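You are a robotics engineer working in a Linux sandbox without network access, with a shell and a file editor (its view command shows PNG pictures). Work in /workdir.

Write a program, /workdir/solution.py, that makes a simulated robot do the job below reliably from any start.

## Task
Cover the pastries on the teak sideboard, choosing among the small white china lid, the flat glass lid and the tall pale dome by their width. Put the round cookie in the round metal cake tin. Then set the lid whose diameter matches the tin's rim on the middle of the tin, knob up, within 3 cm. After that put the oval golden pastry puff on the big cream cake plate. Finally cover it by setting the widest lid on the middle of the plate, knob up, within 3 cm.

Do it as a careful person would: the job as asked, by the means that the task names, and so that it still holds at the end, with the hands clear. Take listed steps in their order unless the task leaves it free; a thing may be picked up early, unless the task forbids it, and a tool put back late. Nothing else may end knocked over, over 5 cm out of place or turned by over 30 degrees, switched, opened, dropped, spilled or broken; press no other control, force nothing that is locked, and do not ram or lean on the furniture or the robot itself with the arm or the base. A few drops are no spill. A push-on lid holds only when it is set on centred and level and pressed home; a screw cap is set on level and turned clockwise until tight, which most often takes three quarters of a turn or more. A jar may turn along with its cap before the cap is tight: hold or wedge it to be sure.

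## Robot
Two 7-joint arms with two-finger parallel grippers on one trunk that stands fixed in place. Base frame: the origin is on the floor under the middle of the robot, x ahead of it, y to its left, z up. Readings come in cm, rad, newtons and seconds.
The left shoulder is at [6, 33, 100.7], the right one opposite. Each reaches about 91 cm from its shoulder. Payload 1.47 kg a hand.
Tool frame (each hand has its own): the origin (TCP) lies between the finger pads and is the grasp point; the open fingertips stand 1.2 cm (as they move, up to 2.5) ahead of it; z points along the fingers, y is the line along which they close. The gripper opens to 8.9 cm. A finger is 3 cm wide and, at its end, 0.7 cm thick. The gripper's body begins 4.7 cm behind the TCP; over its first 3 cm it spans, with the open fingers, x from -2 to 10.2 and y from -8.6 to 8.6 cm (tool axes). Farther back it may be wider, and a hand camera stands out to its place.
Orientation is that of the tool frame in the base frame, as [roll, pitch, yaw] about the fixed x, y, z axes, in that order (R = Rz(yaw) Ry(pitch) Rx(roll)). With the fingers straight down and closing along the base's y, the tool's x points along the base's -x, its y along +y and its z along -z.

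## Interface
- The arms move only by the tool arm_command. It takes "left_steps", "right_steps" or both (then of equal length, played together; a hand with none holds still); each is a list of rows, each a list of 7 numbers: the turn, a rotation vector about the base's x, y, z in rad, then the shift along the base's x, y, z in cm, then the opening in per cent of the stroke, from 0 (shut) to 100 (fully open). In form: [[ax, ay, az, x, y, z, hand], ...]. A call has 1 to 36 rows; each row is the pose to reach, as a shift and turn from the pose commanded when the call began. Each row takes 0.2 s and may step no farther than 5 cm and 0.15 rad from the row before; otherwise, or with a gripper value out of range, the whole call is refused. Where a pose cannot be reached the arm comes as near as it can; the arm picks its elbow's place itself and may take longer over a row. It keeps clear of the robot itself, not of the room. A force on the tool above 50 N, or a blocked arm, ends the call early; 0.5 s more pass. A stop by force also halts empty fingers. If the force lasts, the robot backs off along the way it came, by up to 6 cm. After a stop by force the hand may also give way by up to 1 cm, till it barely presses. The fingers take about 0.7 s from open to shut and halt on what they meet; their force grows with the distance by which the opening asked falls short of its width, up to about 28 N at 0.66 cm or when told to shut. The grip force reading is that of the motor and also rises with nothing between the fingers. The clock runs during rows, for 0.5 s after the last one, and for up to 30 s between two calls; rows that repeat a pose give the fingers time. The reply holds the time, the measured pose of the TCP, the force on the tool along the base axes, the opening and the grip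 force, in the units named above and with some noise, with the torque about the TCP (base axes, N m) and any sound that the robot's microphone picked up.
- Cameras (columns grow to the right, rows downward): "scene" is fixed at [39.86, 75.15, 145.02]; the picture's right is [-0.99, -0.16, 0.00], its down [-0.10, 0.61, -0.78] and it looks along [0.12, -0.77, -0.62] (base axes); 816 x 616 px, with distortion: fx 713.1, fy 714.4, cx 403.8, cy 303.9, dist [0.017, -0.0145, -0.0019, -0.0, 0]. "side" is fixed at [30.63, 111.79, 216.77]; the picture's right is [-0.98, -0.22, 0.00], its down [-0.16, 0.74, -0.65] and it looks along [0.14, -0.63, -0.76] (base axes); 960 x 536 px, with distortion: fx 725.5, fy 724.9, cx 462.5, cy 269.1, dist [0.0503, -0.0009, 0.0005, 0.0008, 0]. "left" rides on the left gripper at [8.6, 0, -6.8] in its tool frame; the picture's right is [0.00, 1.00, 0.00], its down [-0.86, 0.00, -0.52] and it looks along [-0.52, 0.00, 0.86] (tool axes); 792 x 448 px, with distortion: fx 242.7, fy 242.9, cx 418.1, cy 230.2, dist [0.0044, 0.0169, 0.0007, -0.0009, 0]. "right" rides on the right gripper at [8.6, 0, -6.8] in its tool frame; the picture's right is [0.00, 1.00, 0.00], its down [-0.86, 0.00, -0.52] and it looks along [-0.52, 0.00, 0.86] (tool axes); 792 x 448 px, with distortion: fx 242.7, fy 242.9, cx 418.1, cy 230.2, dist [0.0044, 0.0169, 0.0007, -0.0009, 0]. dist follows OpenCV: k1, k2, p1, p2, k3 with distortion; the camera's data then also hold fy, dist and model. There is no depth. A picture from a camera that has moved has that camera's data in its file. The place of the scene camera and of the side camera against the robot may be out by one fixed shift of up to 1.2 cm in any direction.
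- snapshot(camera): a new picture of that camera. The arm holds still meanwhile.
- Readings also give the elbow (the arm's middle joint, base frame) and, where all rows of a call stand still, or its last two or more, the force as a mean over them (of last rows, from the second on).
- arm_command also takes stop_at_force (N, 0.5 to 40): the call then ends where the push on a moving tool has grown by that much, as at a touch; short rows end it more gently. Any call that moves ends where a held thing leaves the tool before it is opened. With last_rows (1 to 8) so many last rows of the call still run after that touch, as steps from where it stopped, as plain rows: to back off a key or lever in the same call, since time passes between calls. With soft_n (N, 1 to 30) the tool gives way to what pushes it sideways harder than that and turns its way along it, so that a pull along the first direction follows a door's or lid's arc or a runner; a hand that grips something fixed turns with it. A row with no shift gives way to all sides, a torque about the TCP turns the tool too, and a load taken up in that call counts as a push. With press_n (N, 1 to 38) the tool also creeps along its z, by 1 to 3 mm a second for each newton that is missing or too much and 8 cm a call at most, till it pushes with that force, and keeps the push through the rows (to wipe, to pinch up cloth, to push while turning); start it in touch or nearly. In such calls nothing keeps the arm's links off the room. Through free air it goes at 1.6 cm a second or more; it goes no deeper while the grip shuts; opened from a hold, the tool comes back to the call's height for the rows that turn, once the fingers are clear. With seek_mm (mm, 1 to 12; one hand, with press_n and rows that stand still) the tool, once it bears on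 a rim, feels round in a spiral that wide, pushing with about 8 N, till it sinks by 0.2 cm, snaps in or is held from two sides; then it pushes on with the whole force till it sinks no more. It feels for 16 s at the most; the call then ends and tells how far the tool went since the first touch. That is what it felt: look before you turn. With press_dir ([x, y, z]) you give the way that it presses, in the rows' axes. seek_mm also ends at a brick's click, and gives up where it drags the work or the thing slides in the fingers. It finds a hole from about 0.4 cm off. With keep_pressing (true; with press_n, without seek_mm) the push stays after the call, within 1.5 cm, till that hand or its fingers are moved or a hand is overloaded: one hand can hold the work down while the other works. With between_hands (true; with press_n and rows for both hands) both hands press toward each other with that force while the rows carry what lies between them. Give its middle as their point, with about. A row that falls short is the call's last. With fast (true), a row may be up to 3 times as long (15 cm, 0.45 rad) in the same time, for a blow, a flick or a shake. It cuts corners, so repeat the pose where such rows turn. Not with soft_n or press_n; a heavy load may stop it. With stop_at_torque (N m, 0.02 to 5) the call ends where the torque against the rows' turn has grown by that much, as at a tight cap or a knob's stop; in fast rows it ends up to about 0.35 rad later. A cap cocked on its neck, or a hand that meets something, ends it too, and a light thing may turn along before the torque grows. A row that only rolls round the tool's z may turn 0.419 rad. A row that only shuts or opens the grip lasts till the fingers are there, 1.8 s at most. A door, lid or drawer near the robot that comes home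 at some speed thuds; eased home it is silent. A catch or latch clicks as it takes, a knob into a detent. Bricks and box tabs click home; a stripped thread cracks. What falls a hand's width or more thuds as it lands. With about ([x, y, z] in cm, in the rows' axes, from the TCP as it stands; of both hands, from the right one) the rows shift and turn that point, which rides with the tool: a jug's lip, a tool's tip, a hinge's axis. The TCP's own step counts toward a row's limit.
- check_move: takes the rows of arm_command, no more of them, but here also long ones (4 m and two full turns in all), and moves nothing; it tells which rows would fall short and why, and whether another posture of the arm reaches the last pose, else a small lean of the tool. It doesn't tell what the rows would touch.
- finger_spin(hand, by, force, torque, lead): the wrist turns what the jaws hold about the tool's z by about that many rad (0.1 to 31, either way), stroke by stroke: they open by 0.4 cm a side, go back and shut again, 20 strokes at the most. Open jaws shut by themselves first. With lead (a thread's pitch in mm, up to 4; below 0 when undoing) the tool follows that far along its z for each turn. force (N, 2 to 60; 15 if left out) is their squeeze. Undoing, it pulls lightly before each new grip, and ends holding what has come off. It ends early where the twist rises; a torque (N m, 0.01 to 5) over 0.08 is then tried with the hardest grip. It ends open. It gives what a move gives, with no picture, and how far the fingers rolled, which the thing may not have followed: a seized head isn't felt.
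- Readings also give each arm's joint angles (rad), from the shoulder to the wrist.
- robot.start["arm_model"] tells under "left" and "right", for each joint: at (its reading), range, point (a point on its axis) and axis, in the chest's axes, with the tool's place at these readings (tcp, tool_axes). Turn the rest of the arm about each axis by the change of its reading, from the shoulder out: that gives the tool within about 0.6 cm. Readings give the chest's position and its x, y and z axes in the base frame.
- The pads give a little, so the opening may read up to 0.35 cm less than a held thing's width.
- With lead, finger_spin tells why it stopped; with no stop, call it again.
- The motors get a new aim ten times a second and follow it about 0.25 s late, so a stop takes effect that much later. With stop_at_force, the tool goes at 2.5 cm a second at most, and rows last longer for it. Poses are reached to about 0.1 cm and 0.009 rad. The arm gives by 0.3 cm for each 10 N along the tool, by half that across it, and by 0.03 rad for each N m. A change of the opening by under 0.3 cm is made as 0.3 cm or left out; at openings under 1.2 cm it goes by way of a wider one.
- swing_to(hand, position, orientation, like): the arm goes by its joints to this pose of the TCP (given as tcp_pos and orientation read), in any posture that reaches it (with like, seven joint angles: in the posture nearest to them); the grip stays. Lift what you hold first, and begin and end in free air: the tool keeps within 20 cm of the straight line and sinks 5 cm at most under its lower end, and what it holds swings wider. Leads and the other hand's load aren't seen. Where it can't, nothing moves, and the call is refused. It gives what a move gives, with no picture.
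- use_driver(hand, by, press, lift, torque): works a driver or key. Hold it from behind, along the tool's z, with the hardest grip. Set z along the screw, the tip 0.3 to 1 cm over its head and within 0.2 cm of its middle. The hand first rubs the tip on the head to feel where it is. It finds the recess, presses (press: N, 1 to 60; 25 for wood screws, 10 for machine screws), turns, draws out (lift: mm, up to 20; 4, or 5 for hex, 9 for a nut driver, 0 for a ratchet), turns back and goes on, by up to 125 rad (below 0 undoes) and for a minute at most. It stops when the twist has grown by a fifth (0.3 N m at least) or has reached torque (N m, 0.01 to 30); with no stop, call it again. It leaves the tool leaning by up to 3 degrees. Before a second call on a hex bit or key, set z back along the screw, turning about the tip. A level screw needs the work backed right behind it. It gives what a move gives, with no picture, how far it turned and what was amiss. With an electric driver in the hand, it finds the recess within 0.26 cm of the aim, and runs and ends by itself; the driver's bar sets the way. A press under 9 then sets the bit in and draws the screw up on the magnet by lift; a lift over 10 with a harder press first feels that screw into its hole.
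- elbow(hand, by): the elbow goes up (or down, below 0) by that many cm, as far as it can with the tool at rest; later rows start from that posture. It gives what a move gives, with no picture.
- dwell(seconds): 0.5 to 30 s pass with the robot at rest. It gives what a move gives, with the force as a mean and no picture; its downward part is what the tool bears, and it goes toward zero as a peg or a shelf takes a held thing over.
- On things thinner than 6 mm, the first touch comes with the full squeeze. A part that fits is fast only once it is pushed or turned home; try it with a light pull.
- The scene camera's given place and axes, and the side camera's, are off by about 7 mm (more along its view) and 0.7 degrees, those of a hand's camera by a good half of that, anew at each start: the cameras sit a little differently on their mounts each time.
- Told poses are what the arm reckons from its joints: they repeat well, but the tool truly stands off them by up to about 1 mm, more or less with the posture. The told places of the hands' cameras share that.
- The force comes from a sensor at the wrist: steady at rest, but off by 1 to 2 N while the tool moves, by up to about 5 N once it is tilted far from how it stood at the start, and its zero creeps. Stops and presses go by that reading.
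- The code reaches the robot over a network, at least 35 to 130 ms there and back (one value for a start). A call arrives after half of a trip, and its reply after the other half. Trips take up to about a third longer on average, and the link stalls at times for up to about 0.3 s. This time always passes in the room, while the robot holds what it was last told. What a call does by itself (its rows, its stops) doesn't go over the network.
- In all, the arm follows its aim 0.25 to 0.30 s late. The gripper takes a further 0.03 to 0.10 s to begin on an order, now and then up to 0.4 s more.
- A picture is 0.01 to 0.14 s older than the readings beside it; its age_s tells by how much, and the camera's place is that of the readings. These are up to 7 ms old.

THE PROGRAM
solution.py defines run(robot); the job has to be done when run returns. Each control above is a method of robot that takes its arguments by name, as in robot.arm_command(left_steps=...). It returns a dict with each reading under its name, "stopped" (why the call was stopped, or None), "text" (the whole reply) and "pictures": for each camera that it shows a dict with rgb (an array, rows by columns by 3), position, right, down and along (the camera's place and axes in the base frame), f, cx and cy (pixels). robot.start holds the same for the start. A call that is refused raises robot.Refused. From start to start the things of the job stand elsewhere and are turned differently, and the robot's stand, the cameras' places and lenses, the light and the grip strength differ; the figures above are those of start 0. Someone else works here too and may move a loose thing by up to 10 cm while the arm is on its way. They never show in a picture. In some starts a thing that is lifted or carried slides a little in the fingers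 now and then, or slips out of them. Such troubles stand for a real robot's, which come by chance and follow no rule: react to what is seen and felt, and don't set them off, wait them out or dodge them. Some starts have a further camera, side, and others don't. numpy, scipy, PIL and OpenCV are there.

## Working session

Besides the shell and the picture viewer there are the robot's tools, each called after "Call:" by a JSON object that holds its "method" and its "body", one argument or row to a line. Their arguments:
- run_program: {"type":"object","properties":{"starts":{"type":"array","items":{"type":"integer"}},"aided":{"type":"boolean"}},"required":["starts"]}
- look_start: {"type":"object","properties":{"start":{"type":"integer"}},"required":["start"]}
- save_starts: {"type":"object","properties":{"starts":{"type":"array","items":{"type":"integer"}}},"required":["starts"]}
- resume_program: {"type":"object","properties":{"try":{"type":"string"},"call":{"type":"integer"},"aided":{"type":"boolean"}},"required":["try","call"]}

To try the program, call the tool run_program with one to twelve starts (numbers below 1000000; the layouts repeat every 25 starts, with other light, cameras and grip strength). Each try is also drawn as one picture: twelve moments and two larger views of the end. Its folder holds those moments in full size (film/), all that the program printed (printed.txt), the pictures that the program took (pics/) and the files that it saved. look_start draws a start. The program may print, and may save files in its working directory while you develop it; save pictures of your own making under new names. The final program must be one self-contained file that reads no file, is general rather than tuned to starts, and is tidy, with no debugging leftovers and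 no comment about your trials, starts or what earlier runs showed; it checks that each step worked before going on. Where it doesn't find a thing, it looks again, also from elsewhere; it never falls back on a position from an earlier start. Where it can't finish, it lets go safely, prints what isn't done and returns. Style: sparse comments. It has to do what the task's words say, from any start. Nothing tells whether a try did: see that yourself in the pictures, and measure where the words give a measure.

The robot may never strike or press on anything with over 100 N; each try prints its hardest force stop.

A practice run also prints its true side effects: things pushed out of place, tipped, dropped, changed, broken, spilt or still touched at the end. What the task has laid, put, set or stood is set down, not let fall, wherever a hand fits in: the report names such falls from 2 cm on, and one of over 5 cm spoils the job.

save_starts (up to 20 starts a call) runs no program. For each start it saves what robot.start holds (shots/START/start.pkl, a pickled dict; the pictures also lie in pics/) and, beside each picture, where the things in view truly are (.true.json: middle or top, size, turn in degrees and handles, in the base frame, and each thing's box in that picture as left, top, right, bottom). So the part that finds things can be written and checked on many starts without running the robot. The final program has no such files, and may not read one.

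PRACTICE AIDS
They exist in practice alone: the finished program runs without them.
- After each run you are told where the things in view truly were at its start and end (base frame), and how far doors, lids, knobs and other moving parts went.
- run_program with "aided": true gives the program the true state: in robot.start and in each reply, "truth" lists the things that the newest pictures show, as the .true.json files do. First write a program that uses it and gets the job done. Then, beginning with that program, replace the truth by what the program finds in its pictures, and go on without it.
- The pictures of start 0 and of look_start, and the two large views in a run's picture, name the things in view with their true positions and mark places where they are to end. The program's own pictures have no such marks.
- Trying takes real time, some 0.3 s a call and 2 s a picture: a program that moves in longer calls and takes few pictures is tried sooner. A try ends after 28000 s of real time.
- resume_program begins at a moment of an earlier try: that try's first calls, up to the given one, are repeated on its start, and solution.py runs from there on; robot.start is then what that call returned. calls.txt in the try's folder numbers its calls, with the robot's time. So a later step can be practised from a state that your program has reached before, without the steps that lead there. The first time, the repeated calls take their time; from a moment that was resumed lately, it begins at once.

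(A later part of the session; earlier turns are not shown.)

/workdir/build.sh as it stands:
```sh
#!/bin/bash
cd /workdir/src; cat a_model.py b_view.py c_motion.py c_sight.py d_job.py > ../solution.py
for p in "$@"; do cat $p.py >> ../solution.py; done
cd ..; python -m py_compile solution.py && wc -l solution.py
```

```bash
cd /workdir; cat src/b_view.py src/c_motion.py
```

```text
def ramp(value, low, high):
    return np.clip((value - low) / (high - low), 0, 1)


def white_balance(picture):
    """Gains that take a camera's colour cast off the room's plain surfaces, leaving the warm light."""
    pixels = np.array(picture["rgb"][::4, ::4], float).reshape(-1, 3)
    level = pixels.max(1)
    plain = pixels[(level > 70) & (level < 235) & (pixels.min(1) > 0.62 * level)]
    return np.float32([1.02, 1, 0.93] / np.median(plain / plain[:, 1:2], axis=0) if len(plain) > 500 else [1, 1, 1])


def surfaces(colour):
    """How much each pixel looks like each kind of surface, from 0 to 1."""
    red, green, blue = cv2.split(colour)
    level = np.maximum(np.maximum(red, green), blue) + 8
    reddish, yellowish = (red - green) / level, (green - blue) / level
    plain = ramp(np.abs(reddish + yellowish), 0.46, 0.32) * ramp(np.abs(reddish), 0.22, 0.12)
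    return {"golden": ramp(yellowish - reddish, -0.08, 0) * ramp(reddish + yellowish, 0.38, 0.48) * ramp(green, 12, 26),
            "wood": ramp(reddish, 0.14, 0.26) * ramp(yellowish - reddish, 0.1, 0) * ramp(yellowish, 0, 0.1),
            "pink": ramp(reddish, 0.35, 0.55) * ramp(yellowish, -0.05, -0.15) * ramp(red, 40, 70),
            "blue": ramp(reddish + yellowish, -0.25, -0.4) * ramp(reddish, -0.05, -0.15) * ramp(blue, 30, 50),
            "black": ramp(level, 90, 50),
            "pale": plain * ramp(green, 70, 130),
            "grey": plain * ramp(green, 18, 36) * (1 - 0.7 * ramp(green, 140, 190))}


def across(edges, spread, count):
    """Points [probe, offset, xyz] on both sides of straight edges."""
    start, end, way_out = np.reshape(edges, (-1, 3, 1, 1, 3)).swapaxes(0, 1)
    offsets = spread * np.array([[-1], [-2.5], [1], [2.5]])
    return (start + np.linspace(0, 1, count)[:, None, None] * (end - start) + offsets * way_out).reshape(-1, 4, 3)


def outline(rings, states, eye, offsets, count):
    """Points [state, probe, offset, xyz] across the silhouette of a thing. A state is place, yaw, lean and scale."""
    turn = tipping(states[:, 4:6]) @ Rotation.from_euler("z", states[:, 3:4]).as_matrix()
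    x, y, z = np.einsum("nab,na->bn", turn, eye - states[:, :3])[..., None, None]
    angles = np.arange(count)[:, None] * 2 * np.pi / count
    cos, sin, rings = np.cos(angles), np.sin(angles), np.array(rings, float)
    slope = ((rings[:, 0] - x) * cos - y * sin + rings[:, 1]) / np.maximum(z - rings[:, 2], 0.5)
    shift, radius, height = np.moveaxis(rings[slope.argmax(-1)], -1, 0)[..., None]
    radius = radius * states[:, 6, None, None] + offsets
    local = bundle(shift + radius * cos, radius * sin, height).reshape(len(states), -1, 3)
    return (states[:, None, :3] + local @ turn.swapaxes(1, 2)).reshape(*radius.shape, 3)


class View:
    """One picture, freed of its distortion. What cannot be seen in it is NaN, and counts neither for nor against a match."""

    def __init__(self, picture, gains):
        lens = np.array([[picture["f"], 0, picture["cx"]], [0, picture.get("fy", picture["f"]), picture["cy"]], [0, 0, 1]])
        rgb, dist = np.array(picture["rgb"], np.float32) * gains, np.array(picture.get("dist", np.zeros(5)), float)
        straight = cv2.initUndistortRectifyMap(lens, dist, None, lens, rgb.shape[1::-1], cv2.CV_32FC1)
        colour = cv2.remap(cv2.GaussianBlur(rgb, (0, 0), 0.7), *straight, cv2.INTER_LINEAR, borderValue=(np.nan,) * 3)
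        self.eye, self.focal = np.array(picture["position"], float), picture["f"]
        self.matrix = lens @ [picture[axis] for axis in ("right", "down", "along")]
        self.kinds, self.shades = surfaces(colour), colour[..., ::2] + 10

    def blank(self, middles, radii):
        height, width = self.shades.shape[:2]
        rows, columns = np.mgrid[2:height:4, 2:width:4]
        rays = (bundle(columns, rows, 1) @ np.linalg.inv(self.matrix).T).astype(np.float32)
        rays /= np.linalg.norm(rays, axis=-1, keepdims=True)
        middles = (middles - self.eye).astype(np.float32)
        tangents = (middles ** 2).sum(1) - radii ** 2
        blocked = (rays @ middles[tangents > 4].T > np.sqrt(tangents[tangents > 4])).any(-1)
        self.shades[cv2.resize(blocked.astype(np.uint8), (width, height), interpolation=cv2.INTER_NEAREST) > 0] = np.nan

    def pixels(self, points):
        image = (points - self.eye) @ self.matrix.T
        return np.clip(image[..., :2] / np.maximum(image[..., 2:], 0.1), -9999, 9999).astype(np.float32)

    def layer(self, kind, rivals=()):
        """What is needed to match one kind of surface, without the things that could be mistaken for it."""
        layer = np.dstack([self.shades, self.kinds[kind], self.kinds["wood"] * (1 - self.kinds[kind])])
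        for thing in rivals:
            rim = self.pixels(outline(thing.rings, thing.state()[None], self.eye, np.array([0.4]), 24)[0, :, 0])
            cv2.fillConvexPoly(layer, cv2.convexHull(rim.astype(np.int32)), (np.nan,) * 4)
        return layer

    def probe(self, layer, points):
        """For points [trial, probe, offset] across edges: the contrast, the kind and wood inside, and the kind outside."""
        pixels = self.pixels(points.reshape(len(points), -1, 3))
        values = cv2.remap(layer, pixels, None, cv2.INTER_LINEAR, borderValue=(np.nan,) * 4)
        inner, outer = np.moveaxis(values.reshape(*points.shape[:2], 2, -1, 4), (2, 4), (0, 1))
        level = np.maximum(inner[:2], outer[:2])
        step = np.abs(inner[:2] - outer[:2]) / np.maximum(level[..., :1], level[..., -1:])
        return step.max(0), inner[2], inner[3], outer[2]

    def match(self, layer, points):
        """From 1 where the kind of surface ends at these edges, to below 0 where bare wood shows instead."""
        contrast, own, wood, _ = self.probe(layer, points)
        return np.nan_to_num(ramp(contrast, 0.1, 0.6) * own - 0.7 * wood).mean((1, 2))

    def likeness(self, layer, thing, states, slack=0):
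        """How well the thing is seen in each state; with a slack of some cm the match is rough and quick."""
        pixel = np.linalg.norm(states[:, :3].mean(0) - self.eye) / self.focal

        def points(rings, count):
            spread = np.array([slack]) if slack else max(1.5 * pixel, 0.085 + 0.015 * rings[0][1]) * np.array([1, 2.5])
            return outline(rings, states, self.eye, np.r_[-spread, spread], count // 3 if slack else count)

        rim = self.match(layer, points(thing.rings, 48))
        if not thing.knob:
            return rim
        contrast, own, _, around = self.probe(layer, points([(0, thing.knob[0], thing.pinch[2])], 24))
        if thing.colour == "grey":      # the knob on the glass is dark; the others show only faintly
            return 0.6 * rim + 0.4 * np.nan_to_num(ramp(contrast, 0.1, 0.6) * around - own).mean((1, 2))
        return 0.85 * rim + 0.4 * np.nan_to_num(ramp(contrast, 0.02, 0.1) * own * around).mean((1, 2))


class Body:
    """The robot's readings, and moves that keep clear of the room."""

    def __init__(self, robot):
        self.robot, self.reading = robot, robot.start
        self.arms = {hand: Arm(robot.start, hand) for hand in HANDS}
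        self.asked = {hand: min(self.gap(hand), STROKE) for hand in HANDS}
        self.things = known_things()
        self.room, self.hand = None, "left"

    def gap(self, hand):
        return self.reading[hand + "_finger_gap"]

    def squeeze(self, hand):
        return self.reading[hand + "_finger_force"]

    def joints(self, hand):
        return np.array(self.reading[hand + "_joint angles"])

    def bearing(self, hand, point):
        """Direction of a point from the shoulder: the heading at which the wrist is in mid range."""
        x, y = point[:2] - self.arms[hand].points[0, :2]
        return np.arctan2(y, x)

    def pose(self, hand):
        """The measured pose, its heading counted the way round that the wrist is wound."""
        tcp, (roll, pitch, yaw) = np.array(self.reading[hand + "_tcp_pos"]), self.reading[hand + "_orientation"]
        wound = self.bearing(hand, tcp) + self.arms[hand].side * self.joints(hand)[6]
        return np.array([*tcp, wrap(roll - np.pi), -pitch, wound + wrap(yaw - wound)])

    def bulk(self, hand):
        middles, radii = self.arms[hand].spheres(self.arms[hand].forward(self.joints(hand)[None]), self.gap(hand))
        return middles[0], radii

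    def solids(self, but=None):
        parts = [part for thing in self.things if thing.at is not None and thing is not but for part in thing.solids()]
        return np.r_[self.room.furniture, np.reshape(parts, (-1, 8))]

    def parked(self, hand):
        """Solids that stand for an arm when it is parked."""
        x, y, _ = HOMES[hand]
        return np.array([[x, y, 126, 0, 0, 16, 8, 0], [5, 1.1 * y, 118, 0, 0, 24, 14, 0]])

    def send(self, hand, rows, **guard):
        openings = np.full(len(rows), 100 * np.clip(self.asked[hand] / STROKE, 0, 1))
        self.reading = self.robot.arm_command(**{hand + "_steps": np.c_[rows, openings].tolist()}, **guard)
        return self.reading["stopped"]

    def set_gap(self, hand, gap):
        self.asked[hand] = float(gap)
        self.send(hand, np.zeros((1, 6)))

    def move(self, hand, keys, stride=3.5, **guard):
        """Go through the key poses; gives the reason if the arm stopped early."""
        here = self.pose(hand)
        poses = between(np.vstack([here, keys]), stride, 0.13)
        for part in np.array_split(poses, -(-len(poses) // 22)):
            turns = Rotation.from_matrix(tool_axes(part) @ tool_axes(here).T).as_rotvec()
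            stopped = self.send(hand, np.c_[turns, part[:, :3] - here[:3]], **guard)
            here = self.pose(hand)
            if stopped:
                return stopped
            if np.abs((here - part[-1]) * [1, 1, 1, 10, 10, 10]).max() > 0.8:
                return "the arm fell short"
        return None

    def go(self, hand, keys, **how):
        stopped = self.move(hand, keys, **how)
        if stopped:
            raise Stuck(stopped)

    def strain(self, hand, keys, gap, solids, lead_in=False):
        """Cost of leading the hand through key poses [path, key, pose]: closeness to solids and lack of reach."""
        arm, keys = self.arms[hand], np.concatenate([np.tile(self.pose(hand), (len(keys), 1, 1)), keys], 1)
        skip = between(keys[:, :2], 9, 0.5).shape[1] - 1 if lead_in else 0
        frames, misses = arm.follow(self.joints(hand), between(keys, 9, 0.5))
        middles, radii = arm.spheres([part[:, skip:] for part in frames], np.reshape(gap, (-1, 1)))
        clear = np.stack([(outside(*gaps) - radii.astype(np.float32)).min(-1) for gaps in self.room.gaps(middles, solids)], -1)
        close = np.maximum(0, 3.5 - clear) ** 2
        spare = arm.reach - np.linalg.norm(frames[2][:, skip:, 5] - arm.points[0], axis=-1).max(1)
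        return (close.max(1).sum(1) + 2 * close.mean(1).sum(1) + 200 * np.maximum(0, -clear.min((1, 2)))
                + 10 * np.maximum(0, 1.5 - spare) ** 2 + 400 * np.maximum(0, misses[:, skip:].max(1) - 0.1) + 3 * misses.max(1))

    def travel(self, hand, goal, but=None):
        """Take the empty hand to a pose by the clearest way with two turning points."""
        here, (middles, radii) = self.pose(hand), self.bulk(other(hand))
        keep = radii > 1.9
        solids = np.r_[self.solids(but), np.c_[middles, 0 * middles[:, :2], radii + 1, radii + 1, 0 * radii][keep][::2]]

        def keys(trials):
            shares = np.array([[1 / 3], [2 / 3]])
            vias = here + shares * (goal - here) + trials.reshape(-1, 2, 6)
            vias[..., 2] = np.maximum(vias[..., 2], TOP + 10)
            return np.concatenate([vias, np.tile(goal, (len(trials), 1, 1))], 1)

        def cost(trials):
            legs = np.diff(keys(trials), axis=1, prepend=np.tile(here, (len(trials), 1, 1)))
            rows = np.maximum(np.linalg.norm(legs[..., :3], axis=-1) / 3.5, np.linalg.norm(legs[..., 3:], axis=-1) / 0.13)
            return self.strain(hand, keys(trials), self.gap(hand), solids) + 0.3 * rows.sum(1)

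        reach = np.tile([14, 14, 12, 0.1, 0.5, 0.6], 2)
        best, value = search(cost, -reach, reach, usual=0, size=64)
        if value > 2 * HOPELESS:
            raise Stuck(f"no clear way for the {hand} hand")
        self.go(hand, keys(best[None])[0])

    def park(self, hand):
        """Draw a hand back beside its shoulder, out of the other's way."""
        home, here = HOMES[hand], self.pose(hand)
        if np.linalg.norm(here[:3] - home) < 12:
            return

        def cost(trials):
            effort = np.linalg.norm(trials[:, :3] - home, axis=1) + 3 * np.abs(trials[:, 3:] - here[3:]).sum(1)
            return self.strain(hand, trials[:, None], self.gap(hand), self.solids(), lead_in=True) + effort

        self.travel(hand, search(cost, [*home - 6, 0, -0.2, -2.8], [*home + 6, 0, 0.5, 2.8], size=48)[0])

    def take_up(self, hand):
        self.park(other(hand))
        self.hand = hand

    def watch(self, point, height):
        """Bring a hand camera to look down on a point from about this height, its picture lying along the sideboard."""
        def cost(hand, trials):
            tool, solids = tool_axes(trials), np.r_[self.solids(), self.parked(other(hand))]
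            ray = point - trials[:, :3] - tool @ [8.6, 0, -6.8]
            aim = (ray * (tool @ [-0.28, 0, 0.96])).sum(1) / np.linalg.norm(ray, axis=1)
            view = 600 * (1 - aim) + 25 * (ray[:, :2] ** 2).sum(1) / height ** 2 + 0.2 * (ray[:, 2] + height) ** 2
            return (self.strain(hand, trials[:, None], self.gap(hand), solids, lead_in=True) + view
                    + 12 * (trials[:, 5] - self.room.heading) ** 2)

        low, high = [*point + [-35, -25, height - 22], 0, 0, -2.5], [*point + [5, 25, height], 0, 0.9, 2.5]
        plans = {hand: search(lambda trials: cost(hand, trials), low, high, size=64, rounds=6) for hand in HANDS}
        hand = min(HANDS, key=lambda hand: plans[hand][1] + 25 * (hand != self.hand))
        self.take_up(hand)
        self.travel(hand, plans[hand][0])


def other(hand):
    return HANDS[hand == "left"]
```

```bash
cd /workdir; cat src/c_sight.py
```

```text
class Sight(Body):
    """Finds the room and the things in it."""

    def __init__(self, robot):
        super().__init__(robot)
        self.cameras = [camera for camera in robot.start["pictures"] if camera not in HANDS]
        self.gains = {camera: white_balance(picture) for camera, picture in robot.start["pictures"].items()}
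        self.errors = {camera: np.zeros(3) for camera in self.gains}
        self.trust, self.held = dict.fromkeys(HANDS, 0.4), None

    def view(self, camera, picture=None):
        view = View(picture or self.robot.snapshot(camera=camera)["pictures"][camera], self.gains[camera])
        if camera in HANDS:
            if self.trust[camera] < 0.85 and not self.held:
                self.align_with_fingers(camera, view)
            view.eye += tool_axes(self.pose(camera)) @ self.errors[camera]
        else:
            view.eye += self.errors[camera]
        for hand in HANDS:
            middles, radii = self.bulk(hand)
            view.blank(middles, radii + (0.1 if hand == camera else 1))
        return view

    def align_with_fingers(self, hand, view):
        """Learn how a hand's camera sits on its mount from where it sees the fingers."""
        pose, gap, layer = self.pose(hand), self.gap(hand), view.layer("black")
        finger = across(FINGER, 0.075, 5) + [0, gap / 2, fingertip(gap)]
        points = np.r_[finger, finger * [1, -1, 1]]

        def cost(errors):
            return 0.02 * (errors ** 2).sum(1) - view.match(layer, (points - errors[:, None, None]) @ tool_axes(pose).T + pose[:3])

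        error, value = search(cost, [-1.3] * 3, [1.3] * 3, size=192, rounds=7)
        if -value > self.trust[hand]:
            self.errors[hand], self.trust[hand] = error, -value

    def align_with_things(self, camera, view):
        """Learn the error of a fixed camera from the things that a hand's camera has placed."""
        layers = {thing: view.layer(thing.colour) for thing in self.things if thing.at is not None}

        def cost(errors, slack):
            shifts = np.c_[errors, np.zeros((len(errors), 4))]
            return -sum(view.likeness(layer, thing, thing.state() - shifts, slack) for thing, layer in layers.items())

        rough, _ = search(lambda errors: cost(errors, 0.9), [-3.5] * 3, [3.5] * 3)
        self.errors[camera], _ = search(lambda errors: cost(errors, 0), rough - 1.5, rough + 1.5, size=64, rounds=5)
        view.eye += self.errors[camera]

    def find_room(self, views):
        """Match the furniture's edges; a trial gives the sideboard's middle, and its heading in degrees."""
        layers = [(view, view.layer(kind), edges) for view in views for kind, edges in LANDMARKS.items()]

        def cost(trials, spread, count):
            turns = Rotation.from_euler("z", -trials[:, 2:], degrees=True).as_matrix()[:, None]
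            middles = bundle(trials[:, 0], trials[:, 1], TOP)[:, None, None]
            return -sum(len(edges) * view.match(layer, (across(edges, spread, count) - MIDDLE) @ turns + middles)
                        for view, layer, edges in layers)

        if self.room:
            best = np.array([*self.room.to_base(MIDDLE)[:2], np.degrees(self.room.heading)])
        else:
            best, _ = search(lambda trials: cost(trials, 3, 4), [35, -55, -65], [90, 55, 65], size=2048, rounds=3)
        for spread in (1, 0.3):
            reach = spread * np.array([6, 9, 7])
            best, value = search(lambda trials: cost(trials, spread, 10), best - reach, best + reach)
        heading = np.radians(best[2])
        self.room = Room(*best[:2] - Rotation.from_euler("z", heading).apply(MIDDLE)[:2], heading)
        return -value

    def resting(self, thing, trials):
        """The states in which the thing comes to rest at these places: level, or leaning on another thing.

        The heights and leans of the trials are corrections to a leaning state.
        """
        rests, radius = np.zeros((len(trials), 7)), thing.radius
        for under in self.things:
            if (thing.pinch and not under.lost and under not in (thing, self.held and self.held.thing)
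                    and under.radius > max(4, 0.8 * radius) and (thing.at is None or under.at[2] < thing.at[2] + 0.5)):
                x, y = (under.at[:2] - trials[:, :2]).T
                away, rise = np.hypot(x, y) + 1e-6, under.seat(thing)[2] - TOP
                hollow = thing.height > 3
                pivot = (away ** 2 + radius ** 2 - under.radius ** 2) / (2 * away) if hollow else away - under.radius
                slope = np.where(pivot < 0, 0, np.minimum(rise / (radius + np.abs(pivot)), 0.8))
                height, angle = np.where(pivot < 0, rise, radius * slope), np.arcsin(slope)
                higher = (pivot < (0.9 * radius if thing.knob else 0)) & (height > rests[:, 2])
                rests[higher] = bundle(0, 0, height, 0, angle * y / away, -angle * x / away, 0)[higher]
        states = trials + rests + [0, 0, TOP, 0, 0, 0, 0]
        level = np.hypot(rests[:, 4], rests[:, 5]) == 0
        states[level] -= trials[level] * [0, 0, 1, 0, 1, 1, 0]
        return states

    def guesses(self, thing):
        """Trials spread over the sideboard, or round the thing's last place."""
        yaws = np.arange(4 if thing.oval else 1) * np.pi / 4
        depth, along, yaw = (part.ravel() for part in np.meshgrid(np.arange(2, 46), np.arange(88), yaws))
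        trials = np.c_[self.room.to_base(bundle(depth, along, 0)), bundle(yaw, 0, 0, 1)]
        return trials if thing.lost else trials[np.linalg.norm(trials[:, :2] - thing.at[:2], axis=1) < 16]

    def fit(self, thing, views, measure=False):
        """The state in which the thing is seen best, how well, and how well it is seen at its last place."""
        rivals = [item for item in self.things if item is not thing and not item.lost and not item.floor
                  and ((item.colour == "golden") == (thing.colour == "golden") or self.held and item is self.held.thing)]
        layers = [view.layer(thing.colour, rivals) for view in views]

        def cost(trials, slack=0):
            states = self.resting(thing, trials)
            seen = np.array([view.likeness(layer, thing, states, slack) for view, layer in zip(views, layers)])
            return ((trials * [0, 0, 0.1, 0, 1, 1, 0]) ** 2).sum(1) - (seen * np.abs(seen)).sum(0)

        def refined(trial):
            leaning = self.resting(thing, trial[None])[0, 4:6].any()
            reach = np.array([1.5, 1.5, 2 * leaning, 0.5 * thing.oval, 0.2 * leaning, 0.2 * leaning, 0.08 * measure])
            return search(cost, trial - reach, trial + reach, trial, size=8 * np.count_nonzero(reach) ** 2 + 16, rounds=6)

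        fits, before = [], 0
        if thing.at is not None:
            last = thing.state() * [1, 1, 0, 1, 0, 0, 1]
            fits, before = [refined(last)], cost(last[None])[0]
        if thing.lost or fits[0][1] > -0.3 * len(views):
            trials = self.guesses(thing)
            rough = cost(trials, 0.45 + 0.05 * thing.radius) if len(trials) else []
            for _ in range(min(4, len(trials))):
                peak = trials[rough.argmin()]
                rough[np.linalg.norm(trials[:, :2] - peak[:2], axis=1) < 2.5] = np.inf
                fits.append(refined(peak))
        best, value = min(fits, key=lambda fit: fit[1])
        return self.resting(thing, best[None])[0], *np.sqrt(np.maximum(0, [-value, -before]))

    def find(self, thing, views, measure=False):
        """Update where the thing lies, and if asked its width; False if it is not seen."""
        state, clearness, _ = self.fit(thing, views, measure)
        if clearness > SEEN:
            thing.settle(state)
            if measure:
                thing.width = 2 * thing.rings[0][1] * state[6]
        return clearness > SEEN

    def check(self, thing, views):
        """Update the place of a thing that may be half hidden, but only if it is clearly seen elsewhere."""
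        state, clearness, before = self.fit(thing, views)
        if clearness > max(SEEN + 0.1, before + 0.2):
            thing.settle(state)

    def views(self):
        return [self.view(camera) for camera in (self.hand, *self.cameras)]

    def seek(self, thing, measure=False):
        """Look for a thing over the whole sideboard, from one place after another."""
        thing.lost = True
        stations = [] if thing.at is None else [np.append(self.room.from_base(thing.at)[:2], TOP)]
        for station in stations + [MIDDLE + shift for shift in ([0, 0, 0], [0, -20, 0], [0, 25, 0], [12, -5, 0])]:
            try:
                self.watch(self.room.to_base(station), 34)
            except Stuck:
                continue
            if self.find(thing, self.views(), measure):
                return True
        return False

    def survey(self):
        """Find the room and the things in the first pictures, then measure them from above."""
        first = {camera: self.view(camera, picture) for camera, picture in self.robot.start["pictures"].items()}
        self.find_room(first.values())
        for thing in reversed(self.things):
            self.find(thing, first.values())
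        middle = np.mean([thing.at for thing in self.things if thing.floor and not thing.lost] or [self.room.to_base(MIDDLE)], 0)
        self.hand = min(HANDS, key=lambda hand: np.linalg.norm(middle - self.arms[hand].points[0]))
        self.watch(self.room.to_base(MIDDLE), 38)
        above = self.view(self.hand)
        missing = [thing for thing in reversed(self.things) if not self.find(thing, [above], measure=True)]
        for camera in self.cameras:
            self.align_with_things(camera, first[camera])
        self.find_room([above, *first.values()])
        for thing in missing:
            self.seek(thing, measure=True)
```

```bash
cd /workdir; cat src/d_job.py; cat src/aided_tail.py; cut -c1-200 src/dev.py
```

```text
@dataclass
class Grip:
    hand: str
    thing: Thing
    heading: float
    tilt: float
    roll: float
    swing: float        # turn between taking and setting down
    short: float        # how far short of the middle it is set down, to spare reach
    aside: np.ndarray   # shift of the hover pose

    def __post_init__(self):
        self.span = self.thing.span(self.heading)

    def pose(self, base):
        return tipped(grip_pose(self.thing, base, self.roll, self.tilt, self.heading, self.span), base, self.thing.lean)

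    def setting(self, base):
        return grip_pose(self.thing, base, self.roll, self.tilt, self.heading + self.swing, self.span)

    def hover(self):
        return backed_off(self.pose(self.thing.at), 6, 4) + self.aside


class Job(Sight):
    def __init__(self, robot):
        super().__init__(robot)
        self.mishaps, self.trail = [], []
        self.undone = ["cookie into the tin", "matching lid on the tin", "puff onto the plate", "widest lid on the plate"]

    def in_place(self, thing, vessel):
        if thing.lost or vessel.lost:
            return False
        off = thing.at - vessel.seat(thing)
        room = 2.0 if thing.knob else vessel.radius - thing.radius if vessel.height > 3 else 4.0
        return np.hypot(*off[:2]) < room and abs(off[2]) < 1 and np.hypot(*thing.lean) < 0.15

    def covered(self, item):
        """Whether a lid lies over this vessel or pastry."""
        return not item.knob and any(lid.knob and not lid.lost and lid.at[2] > item.at[2] - 0.5
                                     and np.linalg.norm((lid.at - item.at)[:2]) < lid.radius - 2 for lid in self.things)

    def way_out(self, thing, goal):
        """Places for the thing's base: eased up, drawn out from what hems it in, raised, and over the goal."""
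        solids, low = self.solids(thing), thing.at[2] + 2.15
        fixed = np.arange(len(solids)) < len(FURNITURE)
        bottoms, tops = solids[:, 2] - solids[:, 5], solids[:, 2] + solids[:, 5]
        beside = (tops > low - 0.2) & (bottoms < low + thing.height)
        above = fixed & (bottoms < low + thing.height + 10)
        nested = any(level < thing.radius - 1 for level, _ in self.room.gaps(thing.at, solids[beside & ~fixed]))
        dip = thing.radius * np.sin(np.hypot(*thing.lean))

        def places(trials):
            stops = np.stack([0 * trials[:, :2], trials[:, :2], trials[:, 2:], 0 * trials[:, :2] + (goal - thing.at)[:2]], 1)
            stops = np.concatenate([stops, 0 * stops[..., :1]], -1) + thing.at
            shares = np.linspace(0, 1, 11)[1:, None]
            points = stops[:, :-1, None] + np.diff(stops, axis=1)[:, :, None] * shares
            gaps = np.stack([level for level, _ in self.room.gaps(points, solids)], -1) - thing.radius
            under = np.where((gaps[:, 2].min(1) < 1.5) & ~fixed, tops, 0).max(1)
            return stops, gaps, np.maximum(np.maximum(under, goal[2] + 1) + 1.4 + dip, low)

        def cost(trials):
            stops, gaps, height = places(trials)
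            close = np.maximum(0, 2.5 - gaps) ** 2 + 10 * np.maximum(0, 0.5 - gaps)
            tight = close[:, :2][..., beside].reshape(len(trials), 20, -1)
            cramped = (np.maximum(0, [[6], [14]] - (gaps[:, :2, -1][..., above] + thing.radius)) * [[0.6], [0.25]]) ** 2
            return ((tight.max(1) + tight.mean(1)).sum(1) + 3 * close[:, 1, -1][:, above].sum(1) + cramped.sum((1, 2))
                    + close[:, 2][..., above].max(1).sum(1) + 0.3 * height
                    + 0.15 * np.linalg.norm(np.diff(stops[:, :3], axis=1), axis=-1).sum(1))

        best = np.zeros(4) if nested else search(cost, [-5, -5, -18, -18], [5, 5, 18, 18], usual=0, size=256, rounds=6)[0]
        (stops,), (gaps,), (height,) = places(best[None])
        overhung = gaps[:2][..., above & ~beside].min(initial=9) < 1.5
        path = stops[[0, 1, 2, 2, 3]]
        path[:, 2] = [low - 1.1, low, low if overhung else height, height, height]
        return path

    def shortfall(self, grip, goal):
        toward = (self.arms[grip.hand].points[0] - goal) * [1, 1, 0]
        return np.multiply.outer(grip.short, toward / np.linalg.norm(toward))

    def setting_poses(self, grip, goal, height):
        """Over the goal, on it, and drawn back from it."""
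        place = goal + self.shortfall(grip, goal)
        down = grip.setting(place)
        return [down + (height - goal[2]) * UP, down, backed_off(down, 5, 5)]

    def plan_grip(self, hand, thing, goal, path, size):
        """The best way for this hand to take the thing and to set it down, with its cost."""
        solids = np.r_[self.solids(thing), self.parked(other(hand))]
        easy, here = self.bearing(hand, thing.at), self.pose(hand)
        tilts, roll, liking = ((0, 1.35), 0, 0.8) if thing.knob else ((-0.65, 1.0), 0.25, 0)
        if thing.height < 1 and not thing.knob:
            tilts, roll = (-0.5, 0.5), 0

        def grips(trials):
            return Grip(hand, thing, *trials.T[:5], bundle(*trials.T[5:], 0, 0, 0, 0))

        def cost(trials):
            grip = grips(trials)
            keys = [grip.hover(), *(grip.pose(place) for place in (thing.at, *path[1:4]))]
            keys += self.setting_poses(grip, goal, path[4, 2])
            length, width = thing.pinch[:2]
            slant = (length ** 2 - width ** 2) * np.sin(2 * (grip.heading - thing.yaw)) * 2 / grip.span ** 2
            unease = ((8 if thing.knob else 20 if roll else 200) * (grip.tilt - liking) ** 2 + 120 * grip.roll ** 2 + np.abs(grip.swing)
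                      + 6 * grip.short ** 2 + 0.15 * (grip.aside ** 2).sum(-1) + np.abs(grip.heading - here[5])
                      + 100 * slant ** 2 + 3 * (grip.span - 2 * width))
            return self.strain(hand, np.stack(keys, 1), thing.opening(grip.heading), solids, lead_in=True) + unease

        best, value = search(cost, [easy - 3, tilts[0], -roll, -1.7, 0, -5, -5],
                             [easy + 3, tilts[1], roll, 1.7, 1.2 if thing.knob else 2.5, 5, 5],
                             [easy if thing.knob else np.nan, np.nan, np.nan, self.bearing(hand, goal) - easy, 0, 0, 0], size, rounds=6)
        return grips(best), value

    def choose_grip(self, thing, goal, path):
        """Plan for the hand at work; search harder, and for the other hand, while no good plan is found."""
        plans = []
        for hand, size, good in ((self.hand, 96, 25), (other(self.hand), 96, 40), (self.hand, 400, 60), (other(self.hand), 400, 0)):
            grip, value = self.plan_grip(hand, thing, goal, path, size)
            plans.append((value + 12 * (hand != self.hand) + 20 * self.mishaps.count((hand, thing)), value, grip))
            rank, value, grip = min(plans, key=lambda plan: plan[0])
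            if rank < good:
                break
        return grip, value

    def draw_out(self, thing):
        """Slide a thing that the fingers cannot get round into the open, with shut fingertips on its top."""
        solids, shares = self.solids(thing), np.linspace(0, 1, 8)[:, None]
        standing = (solids[:, 2] - solids[:, 5] < thing.at[2] + thing.height) & (solids[:, 2] + solids[:, 5] > thing.at[2] + 0.5)

        def crowding(trials):
            places = thing.at + shares * bundle(*trials.T, 0)[:, None]
            gaps = np.stack([level for level, _ in self.room.gaps(places, solids)], -1)
            scrape = np.maximum(0, np.minimum(gaps[:, 0], thing.radius + 1) - gaps.min(1))[:, standing]
            brink = np.maximum(0, thing.radius + 1 - self.room.from_base(places[:, -1])[:, 0])
            return ((np.maximum(0, 6.5 - gaps[:, -1]) ** 2).sum(1) + 30 * (scrape.sum(1) + brink)
                    + 0.3 * np.linalg.norm(trials, axis=1))

        shift = np.append(search(crowding, [-12, -12], [12, 12])[0], 0)
        lead = 0.6 * thing.radius * shift / (np.linalg.norm(shift) + 1e-6) if thing.knob else 0
        spot = thing.at + lead + [0, 0, thing.height]

        def poses(trials):
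            touch = backed_off(bundle(*spot, 0, *trials.T), fingertip(0), 1.5 * np.abs(np.sin(trials[:, :1])))
            touch[:, :2] += (1.5 * np.sign(trials[:, 0]) * np.cos(trials[:, 0]))[:, None] * bundle(np.cos(trials[:, 1]), np.sin(trials[:, 1]))
            end = touch + np.r_[shift, 0, 0, 0]
            return np.stack([backed_off(touch, 3, 4), touch + 2.5 * UP, touch, end, backed_off(end, 3, 5)], 1)

        plans = {hand: search(lambda trials: self.strain(hand, poses(trials), 0, np.r_[solids, self.parked(other(hand))], True),
                              [0, -3], [1.1, 3], size=48) for hand in HANDS}
        hand = min(HANDS, key=lambda hand: plans[hand][1] + 15 * (hand != self.hand))
        if plans[hand][1] > HOPELESS or np.linalg.norm(shift) < 1:
            raise Stuck(f"the {thing.name} is out of reach")
        hover, above, touch, end, clear = poses(plans[hand][0][None])[0]
        self.take_up(hand)
        self.asked[hand] = 0
        self.travel(hand, hover)
        if self.move(hand, [above, touch - UP], stride=0.4, stop_at_force=3) and self.pose(hand)[2] < touch[2] + 2:
            self.move(hand, self.pose(hand) + end - touch, stride=0.6, press_n=8 if thing.knob else 3, press_dir=[0, 0, -1])
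            thing.at = thing.at + shift
        self.move(hand, [self.pose(hand) + 2 * UP, backed_off(self.pose(hand), 3, 5)])

    def approach(self, grip):
        """Bring the open fingers round the thing, looking at each stage; False if anything there has moved."""
        hand, thing = grip.hand, grip.thing
        near = [item for item in self.things if item is not thing and not item.lost and not self.covered(item)
                and np.linalg.norm(item.at - thing.at) < item.radius + thing.radius + 12]
        planned, place, yaw = [item.at for item in near], thing.at, thing.yaw
        self.take_up(hand)
        self.asked[hand] = float(thing.opening(grip.heading))
        self.travel(hand, grip.hover())
        views = [self.view(hand)]
        thing.lost = not self.find(thing, views)
        for item in near:
            self.check(item, views)

        def undisturbed(leeway):
            return (not thing.lost and np.linalg.norm(thing.at - place) < leeway
                    and abs(wrap(2 * (thing.yaw - yaw))) < 0.6 * (1 if thing.oval else np.inf))

        if not undisturbed(1.2) or any(item.at is not before for item, before in zip(near, planned)):
            return False
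        clear = not self.move(hand, backed_off(grip.pose(thing.at), 2, 1), stop_at_force=8)
        thing.lost = not self.find(thing, [self.view(hand)])
        if clear and undisturbed(1.5):
            place, clear = thing.at, self.settle(grip)
            self.check(thing, [self.view(hand)])
            if clear and undisturbed(0.7):
                thing.at = place
                return True
        if not clear:
            self.mishaps.append((hand, thing))
        self.move(hand, backed_off(self.pose(hand), 4, 4))
        return False

    def settle(self, grip):
        """Lower the fingers round the thing; for a flat one, so far that they rest on the top once they are closed."""
        hand, thing = grip.hand, grip.thing
        pose = grip.pose(thing.at)
        if thing.pinch[3] > 0:
            self.move(hand, [backed_off(pose, 2, 1), pose], stride=0.5, stop_at_force=5)
            return np.linalg.norm((self.pose(hand) - pose)[:3]) < 0.4
        growth = fingertip(grip.span) - fingertip(self.gap(hand))
        self.move(hand, [backed_off(pose, 2, 1), pose + 0.8 * UP], stride=0.5, stop_at_force=5)
        self.move(hand, pose - 0.7 * UP, stride=0.2, stop_at_force=3)
        touch = self.pose(hand)
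        return touch[2] < pose[2] - growth + 0.45 and not self.move(hand, touch + (growth - 0.14) * UP)

    def holds(self, grip):
        return 1.2 * grip.thing.pinch[1] < self.gap(grip.hand) < grip.span + 0.8 and self.squeeze(grip.hand) > 1.6

    def pinch(self, grip, enough):
        """Close on a pastry in the smallest steps that the jaws make well, until they press with this force."""
        while self.squeeze(grip.hand) < enough and self.asked[grip.hand] > 2 * grip.thing.pinch[1] - 1:
            self.set_gap(grip.hand, min(self.asked[grip.hand] - 0.35, grip.span - 0.3))

    def carry(self, grip, keys, stride):
        stopped = self.move(grip.hand, keys, stride=stride)
        if not grip.thing.knob:
            self.pinch(grip, 2.8)
        if not self.holds(grip):
            raise Stuck(f"the {grip.thing.name} slipped out")
        if stopped:
            raise Stuck(stopped)
        grip.thing.at = self.held_at(grip)
        self.trail += list(np.atleast_2d(keys))

    def aim(self, grip, goal, height):
        """Choose anew how to turn the held thing on its way to a goal that has moved."""
        solids, turned = self.solids(grip.thing), self.pose(grip.hand)[5] - grip.heading

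        def cost(trials):
            grip.swing, grip.short = trials.T
            keys = np.stack(self.setting_poses(grip, goal, height), 1)
            return self.strain(grip.hand, keys, grip.span + 1, solids) + np.abs(grip.swing - turned) + 6 * grip.short ** 2

        (grip.swing, grip.short), value = search(cost, [turned - 1.7, 0], [turned + 1.7, 1.2 if grip.thing.knob else 2.5], size=32)
        if value > HOPELESS:
            raise Stuck(f"the place for the {grip.thing.name} is out of reach")

    def deliver(self, grip, vessel, path):
        hand, thing, height = grip.hand, grip.thing, path[4, 2]
        goal, arrived = vessel.seat(thing), False
        self.carry(grip, grip.pose(path[0]), 0.5)
        self.carry(grip, [grip.pose(place) for place in path[1:4]], 1.5)
        for _ in range(8):
            self.check(vessel, self.views())
            moved, goal = np.linalg.norm(vessel.seat(thing) - goal), vessel.seat(thing)
            if moved > 1.5:
                self.aim(grip, goal, height)
            over, down, _ = self.setting_poses(grip, goal, height)
            if arrived and moved < 0.8 and self.lower(grip, down[2]):
                return
            self.carry(grip, over, 2.5)
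            arrived = True
        raise Stuck(f"the {thing.name} does not come to rest on the {vessel.name}")

    def lower(self, grip, level):
        """Go down until the held thing is borne; False if that is not felt with the hand at about this level."""
        hand, force = grip.hand, 4.5 if grip.thing.knob else 2.5
        for depth, stride, push in ((-1.8, 0.5, force + 2), (1, 0.3, force), (1, 0.3, force + 2)):
            pose = self.pose(hand)
            touched = self.move(hand, pose + (level - depth - pose[2]) * UP, stride=stride, stop_at_force=push)
            if not self.holds(grip) or depth > 0 and self.pose(hand)[2] < level + 0.6:
                break
        return not self.holds(grip) or touched and self.pose(hand)[2] < level + 1.6

    def release(self):
        grip, self.held = self.held, None
        hand, thing = grip.hand, grip.thing
        thing.yaw += self.pose(hand)[5] - grip.heading
        thing.at, thing.lean, thing.lost = self.held_at(grip), (0, 0), True
        self.set_gap(hand, max(self.gap(hand), 2 * thing.pinch[1]) + (2.0 if thing.knob else 1.0))
        pose = self.pose(hand)
        self.move(hand, [backed_off(pose, 2, 1), backed_off(pose, 5, 5)])

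    def held_at(self, grip):
        pose = self.pose(grip.hand)
        return pose[:3] - grip_pose(grip.thing, np.zeros(3), *pose[3:], grip.span)[:3]

    def put_back(self):
        """After a mishap: take what is still held back along its way, and set it down where it was."""
        grip = self.held
        if self.holds(grip):
            self.move(grip.hand, [*self.trail[:0:-1], self.trail[0] + 1.8 * UP], stride=1.5)
            self.lower(grip, self.trail[0][2])
        self.release()

    def try_once(self, thing, vessel):
        goal = vessel.seat(thing)
        grip, cost = self.choose_grip(thing, goal, self.way_out(thing, goal))
        if cost > HOPELESS:
            self.draw_out(thing)
            return
        if not self.approach(grip):
            return
        path = self.way_out(thing, goal)
        self.held, self.trail = grip, [self.pose(grip.hand)]
        if thing.knob:
            self.set_gap(grip.hand, 0)
        else:
            self.pinch(grip, 4.5)
        if not self.holds(grip):
            raise Stuck(f"the fingers missed the {thing.name}")
        self.deliver(grip, vessel, path)
        self.release()

    def bring(self, thing, vessel):
        """Put the thing in or on the vessel, and see that it is there."""
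        for tries_left in range(11, -1, -1):
            for item in (vessel, thing):
                if item.lost and not self.seek(item):
                    raise Stuck(f"the {item.name} is nowhere to be seen")
            if self.in_place(thing, vessel):
                return
            if not tries_left:
                raise Stuck(f"the {thing.name} could not be brought to the {vessel.name}")
            try:
                self.try_once(thing, vessel)
            except Stuck as trouble:
                print(f"Trying again: {trouble}")
                self.mishaps.append((self.hand, thing))
                if self.held:
                    self.put_back()
            views = self.views()
            thing.lost = not self.find(thing, views)
            if not self.covered(vessel):
                self.check(vessel, views)

    def do(self):
        self.survey()
        cookie, puff, tin, plate, *lids = self.things
        lids = [lid for lid in lids if lid.width]
        if len(lids) < 2 or not tin.width:
            raise Stuck("the tin and the lids could not be measured")
        fitting, widest = min(lids, key=lambda lid: abs(lid.width - tin.width)), max(lids, key=lambda lid: lid.width)
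        if fitting is widest or abs(fitting.width - tin.width) > 2:
            raise Stuck("no lid of the tin's width is to be seen")
        steps = [(cookie, tin), (fitting, tin), (puff, plate), (widest, plate)]
        for thing, vessel in steps:
            self.bring(thing, vessel)
            self.undone.pop(0)
        self.undone = ["the last check of both lids"]
        self.watch(self.room.to_base(MIDDLE), 38)
        views = self.views()
        for lid, vessel in steps[1::2]:
            lid.lost = not self.find(lid, views)
            self.bring(lid, vessel)


def run(robot):
    job = Job(robot)
    try:
        job.do()
    except (Stuck, robot.Refused) as trouble:
        if job.held:
            job.put_back()
        print(f"Stopped: {trouble}. Not done: {'; '.join(job.undone)}.")


_plan = Job.plan_grip
def plan_grip(self, hand, thing, goal, path, size):
    t0 = time.process_time(); g, v = _plan(self, hand, thing, goal, path, size)
    print(f"PLAN {thing.name} {hand} cost {v:.1f} hd {np.degrees(g.heading):.0f} tilt {np.degrees(g.tilt):.0f} roll {np.degrees(g.roll):.0f} swing {np.degrees(g.swing):.0f} short {g.short:.1f} aside {g.aside[:2]} span {g.span:.1f} skew {np.degrees(wrap(2 * (g.heading - thing.yaw)) / 2):.0f} V {(path[1:3, :2] - thing.at[:2]).ravel().round(1)} H {path[4, 2]:.1f} cpu {time.process_time() - t0:.2f}")
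    if v > 40:
        keys = np.stack([self.pose(hand), g.hover(), *(g.pose(p) for p in (thing.at, *path[1:4])), *self.setting_poses(g, goal, path[4, 2])])[None]
        arm = self.arms[hand]; skip = between(keys[:, :2], 9, .5).shape[1] - 1; P = between(keys, 9, .5)
        fr, miss = arm.follow(self.joints(hand), P); mid, rad = arm.spheres([f[:, skip:] for f in fr], np.reshape(thing.opening(g.heading), (1, 1))); out = []
        for i, gp in enumerate(self.room.gaps(mid, self.solids(thing))):
            c = (outside(*gp) - rad)[0]; k = np.unravel_index(c.argmin(), c.shape)
            if c.min() < 1.5: out.append(f"s{i}:{c.min():.1f}@{k[0]}/b{k[1]}")
        print("PLAN    binds", *out, "miss", miss[0, skip:].max().round(2), "@", miss[0, skip:].argmax(), "of", P.shape[1] - skip)
    return g, v
Job.plan_grip = plan_grip


# ---- development only ----
import pickle, time, builtins
np.set_printoptions(precision=2, suppress=True, linewidth=200)
ARM_MODEL = {'left': {'at': [0.8676, -0.30264, -0.21555, 1.80868, -0.06336, 1.62909, -2.48378], 'range': [[-3.05433, 3.05433], [-2.02458, 2.05949], [-3.05433, 3.05433], [-0.05236, 3.15905], [-3.05433,
TRUE = {"cookie": "cashew cookie", "puff": "curry puff", "tin": "round cake tin", "plate": "cake plate", "glass lid": "glass pot lid", "dome": "cake dome", "china lid": "china mug lid"}
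TRUTH, LOG = {}, []
def print(*a):
    builtins.print(*a, file=open("trace.txt", "a"))
    if str(a[0])[:4] in ("Tryi", "Stop", "DRAW", "SEEK"): builtins.print(*a)
class Spy:
    def __init__(self, robot):
        self.robot, self.start, self.Refused, self.n = robot, dict(robot.start), robot.Refused, 0
        if "arm_model" not in self.start:
            self.start.update(arm_model=ARM_MODEL, pictures={})
            for c in ("scene", "left", "right"): self.start["pictures"][c] = self.snapshot(camera=c)["pictures"][c]
        if NO_SIDE: self.start["pictures"] = {c: p for c, p in self.start["pictures"].items() if c != "side"}
        self.note(robot.start)
    def note(self, reply):
        for t in reply.get("truth") or []: TRUTH[t["name"]] = t
        return reply
    def snapshot(self, **k):
        self.n += 1
        return self.note(self.robot.snapshot(**k))
    def arm_command(self, **k):
        self.n += 1
        return self.robot.arm_command(**k)
def wrap_(cls, name):
    def deco(f):
        old = getattr(cls, name)
        setattr(cls, name, lambda self, *a, **k: f(old, self, *a, **k))
    return deco
@wrap_(Body, "send")
def _(old, self, hand, rows, **g):
    stopped = old(self, hand, rows, **g); r, p = self.reading, self.pose(hand)
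    print(f"#{self.robot.n} {r['time']:.1f} {hand[0]} n{len(rows)} {p[:3]} {np.degrees(p[3:]).round()} F{r[hand + '_force']} gap {r[hand + '_finger_gap']} {r[hand + '_finger_force']}N {(stopped or '')
    return stopped
@wrap_(Sight, "view")
def _(old, self, camera, picture=None):
    start = picture is not None
    picture = picture or self.robot.snapshot(camera=camera)["pictures"][camera]
    LOG.append(dict(cam=camera, n=self.robot.n, start=start, pic={k: v for k, v in picture.items() if k != "rgb"}, held=self.held and self.held.thing.name, truth=dict(TRUTH), errors=dict(self.errors),
                    known={t.name: (t.at is not None and t.state(), t.lost) for t in self.things}, reading={k: v for k, v in self.reading.items() if k not in ("pictures", "truth", "arm_model")}))
    pickle.dump(LOG, open("views.pkl", "wb"))
    return old(self, camera, picture)
@wrap_(Sight, "fit")
def _(old, self, thing, views, measure=False):
    t0 = time.process_time(); s, c, b = old(self, thing, views, measure); t = TRUTH.get(TRUE[thing.name])
    print(f"   FIT {thing.name} v{len(views)} #{self.robot.n} {c:.2f} (was {b:.2f}) {s[:3]} yaw {np.degrees(s[3]):.0f} lean {np.degrees(s[4:6]).round()} moved {thing.at is not None and np.linalg.norm(
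          f"err {np.linalg.norm((s[:3] + tipping(s[4:6]) @ [0, 0, t['size'][2] / 2]) - t['centre']):.1f} tilt {t['tilt']}" if t else "", f"cpu {time.process_time() - t0:.1f}")
    return s, c, b
@wrap_(Sight, "seek")
def _(old, self, thing, measure=False):
    print("SEEK", thing.name); return old(self, thing, measure)
@wrap_(Job, "draw_out")
def _(old, self, thing):
    print("DRAW", thing.name, thing.at); return old(self, thing)
@wrap_(Sight, "survey")
def _(old, self):
    old(self); print("ROOM", self.room.corner, np.degrees(self.room.heading).round(1), self.errors, self.trust, [t.width and round(t.width, 1) for t in self.things])
_run = run
def run(robot):
    _run(Spy(robot))
NO_SIDE = False
```

```bash
cd /workdir; ./build.sh dev aided_tail; ls runs | tail -5
```

```text
1163 solution.py
010_start29
010_start44
010_start48
011_start29
012_start29
```

Call:
{"method": "run_program", "body": {
  "starts": [0,37],
  "aided": true
}}

```text
start 0: the program ran to its end; ended at 141 s after 102 calls; force stops 0; side effects: none; picture: runs/013_start0/film.png
truly, at the start (base frame, cm): cashew cookie middle [53.1, -13.7, 83.4], turned 81.0 degrees; round cake tin middle [59.0, 0.0, 86.0], turned -90.0 degrees; glass pot lid middle [79.0, 1.0, 85.2], turned -90.0 degrees; curry puff middle [50.3, -23.5, 84.3], turned -128.0 degrees; cake plate middle [63.0, 25.0, 83.9], turned -90.0 degrees; cake dome middle [72.7, -19.0, 89.5], turned -90.0 degrees; big black oven door middle [48.0, -57.4, 103.1], turned to 0.0 degrees (shut 0.0, open 88.0)
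truly, at the end (base frame, cm): cashew cookie middle [58.7, -0.1, 83.7], turned 82.0 degrees; round cake tin middle [59.0, 0.0, 86.0], turned -90.0 degrees; glass pot lid middle [58.7, -0.1, 91.2], turned -88.0 degrees; cake plate middle [63.0, 25.0, 83.9], turned -90.0 degrees; cake dome middle [62.5, 24.6, 90.5], turned -84.0 degrees; big black oven door middle [48.0, -57.4, 103.1], turned to 0.0 degrees (shut 0.0, open 88.0); pink towel middle [56.4, -61.0, 117.3], its own corners [[45.9, -28.8, 103.7], [47.0, -95.9, 104.9], [77.2, -93.2, 113.3], [77.1, -29.3, 113.0]], 69% lying open; back blind slat middle [87.0, 2.2, 145.5], turned to 0.0 degrees (shut -2.0, open 70.0); back blind slat middle [87.0, 9.9, 145.5], turned to 0.0 degrees (shut -2.0, open 70.0)
truly, parts that move: big black oven door turns from 0 (shut) to 88 (open) degrees: 0 at the start, 0 to 0 on the way, 0 at the end; back blind slat turns from -2 (shut) to 70 (open) degrees: 0 at the start, 0 to 0 on the way, 0 at the end; back blind slat turns from -2 (shut) to 70 (open) degrees: 0 at the start, 0 to 0 on the way, 0 at the end; teak sideboard eighth door turns from 0 (shut) to 100 (open) degrees: 0 at the start, 0 to 0 on the way, 0 at the end; back blind slat turns from -2 (shut) to 70 (open) degrees: 0 at the start, 0 to 0 on the way, 0 at the end; back blind slat turns from -2 (shut) to 70 (open) degrees: 0 at the start, 0 to 0 on the way, 0 at the end; back blind slat turns from -2 (shut) to 70 (open) degrees: 0 at the start, 0 to 0 on the way, 0 at the end; back blind slat turns from -2 (shut) to 70 (open) degrees: 0 at the start, 0 to 0 on the way, 0 at the end

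start 37: the program ran to its end; ended at 155 s after 110 calls; force stops 0; side effects: none; picture: runs/013_start37/film.png
truly, at the start (base frame, cm): cashew cookie middle [55.9, -22.0, 83.4], turned -104.0 degrees; round cake tin middle [59.0, -5.0, 86.0], turned -90.0 degrees; glass pot lid middle [79.0, -4.0, 85.2], turned -90.0 degrees; curry puff middle [49.3, -25.7, 84.3], turned -80.0 degrees; cake plate middle [63.0, 20.0, 83.9], turned -90.0 degrees; cake dome middle [72.7, -24.0, 89.5], turned -90.0 degrees; china mug lid middle [52.0, 37.0, 84.5], turned -90.0 degrees; drinking glass middle [61.0, 45.0, 88.8], turned -90.0 degrees
truly, at the end (base frame, cm): cashew cookie middle [59.3, -4.6, 83.7], turned -104.0 degrees; round cake tin middle [59.0, -5.0, 86.0], turned -90.0 degrees; glass pot lid middle [59.1, -4.8, 91.2], turned -88.0 degrees; cake plate middle [63.0, 20.0, 83.9], turned -90.0 degrees; cake dome middle [63.2, 20.2, 90.5], turned -91.0 degrees; big black oven door middle [48.0, -62.3, 103.1], turned to 0.0 degrees (shut 0.0, open 88.0); pink towel middle [56.4, -66.0, 117.3], its own corners [[45.9, -33.8, 103.7], [47.1, -100.9, 104.9], [77.2, -98.2, 113.3], [77.1, -34.3, 113.0]], 69% lying open; back blind slat middle [87.0, -2.8, 145.5], turned to 0.0 degrees (shut -2.0, open 70.0); back blind slat middle [87.0, 4.9, 145.5], turned to 0.0 degrees (shut -2.0, open 70.0); back blind slat middle [87.0, -10.4, 145.5], turned to 0.0 degrees (shut -2.0, open 70.0)
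truly, parts that move: big black oven door turns from 0 (shut) to 88 (open) degrees: 0 at the start, 0 to 0 on the way, 0 at the end; back blind slat turns from -2 (shut) to 70 (open) degrees: 0 at the start, 0 to 0 on the way, 0 at the end; back blind slat turns from -2 (shut) to 70 (open) degrees: 0 at the start, 0 to 0 on the way, 0 at the end; back blind slat turns from -2 (shut) to 70 (open) degrees: 0 at the start, 0 to 0 on the way, 0 at the end; teak sideboard eighth door turns from 0 (shut) to 100 (open) degrees: 0 at the start, 0 to 0 on the way, 0 at the end; back blind slat turns from -2 (shut) to 70 (open) degrees: 0 at the start, 0 to 0 on the way, 0 at the end; back blind slat turns from -2 (shut) to 70 (open) degrees: 0 at the start, 0 to 0 on the way, 0 at the end; back blind slat turns from -2 (shut) to 70 (open) degrees: 0 at the start, 0 to 0 on the way, 0 at the end
```

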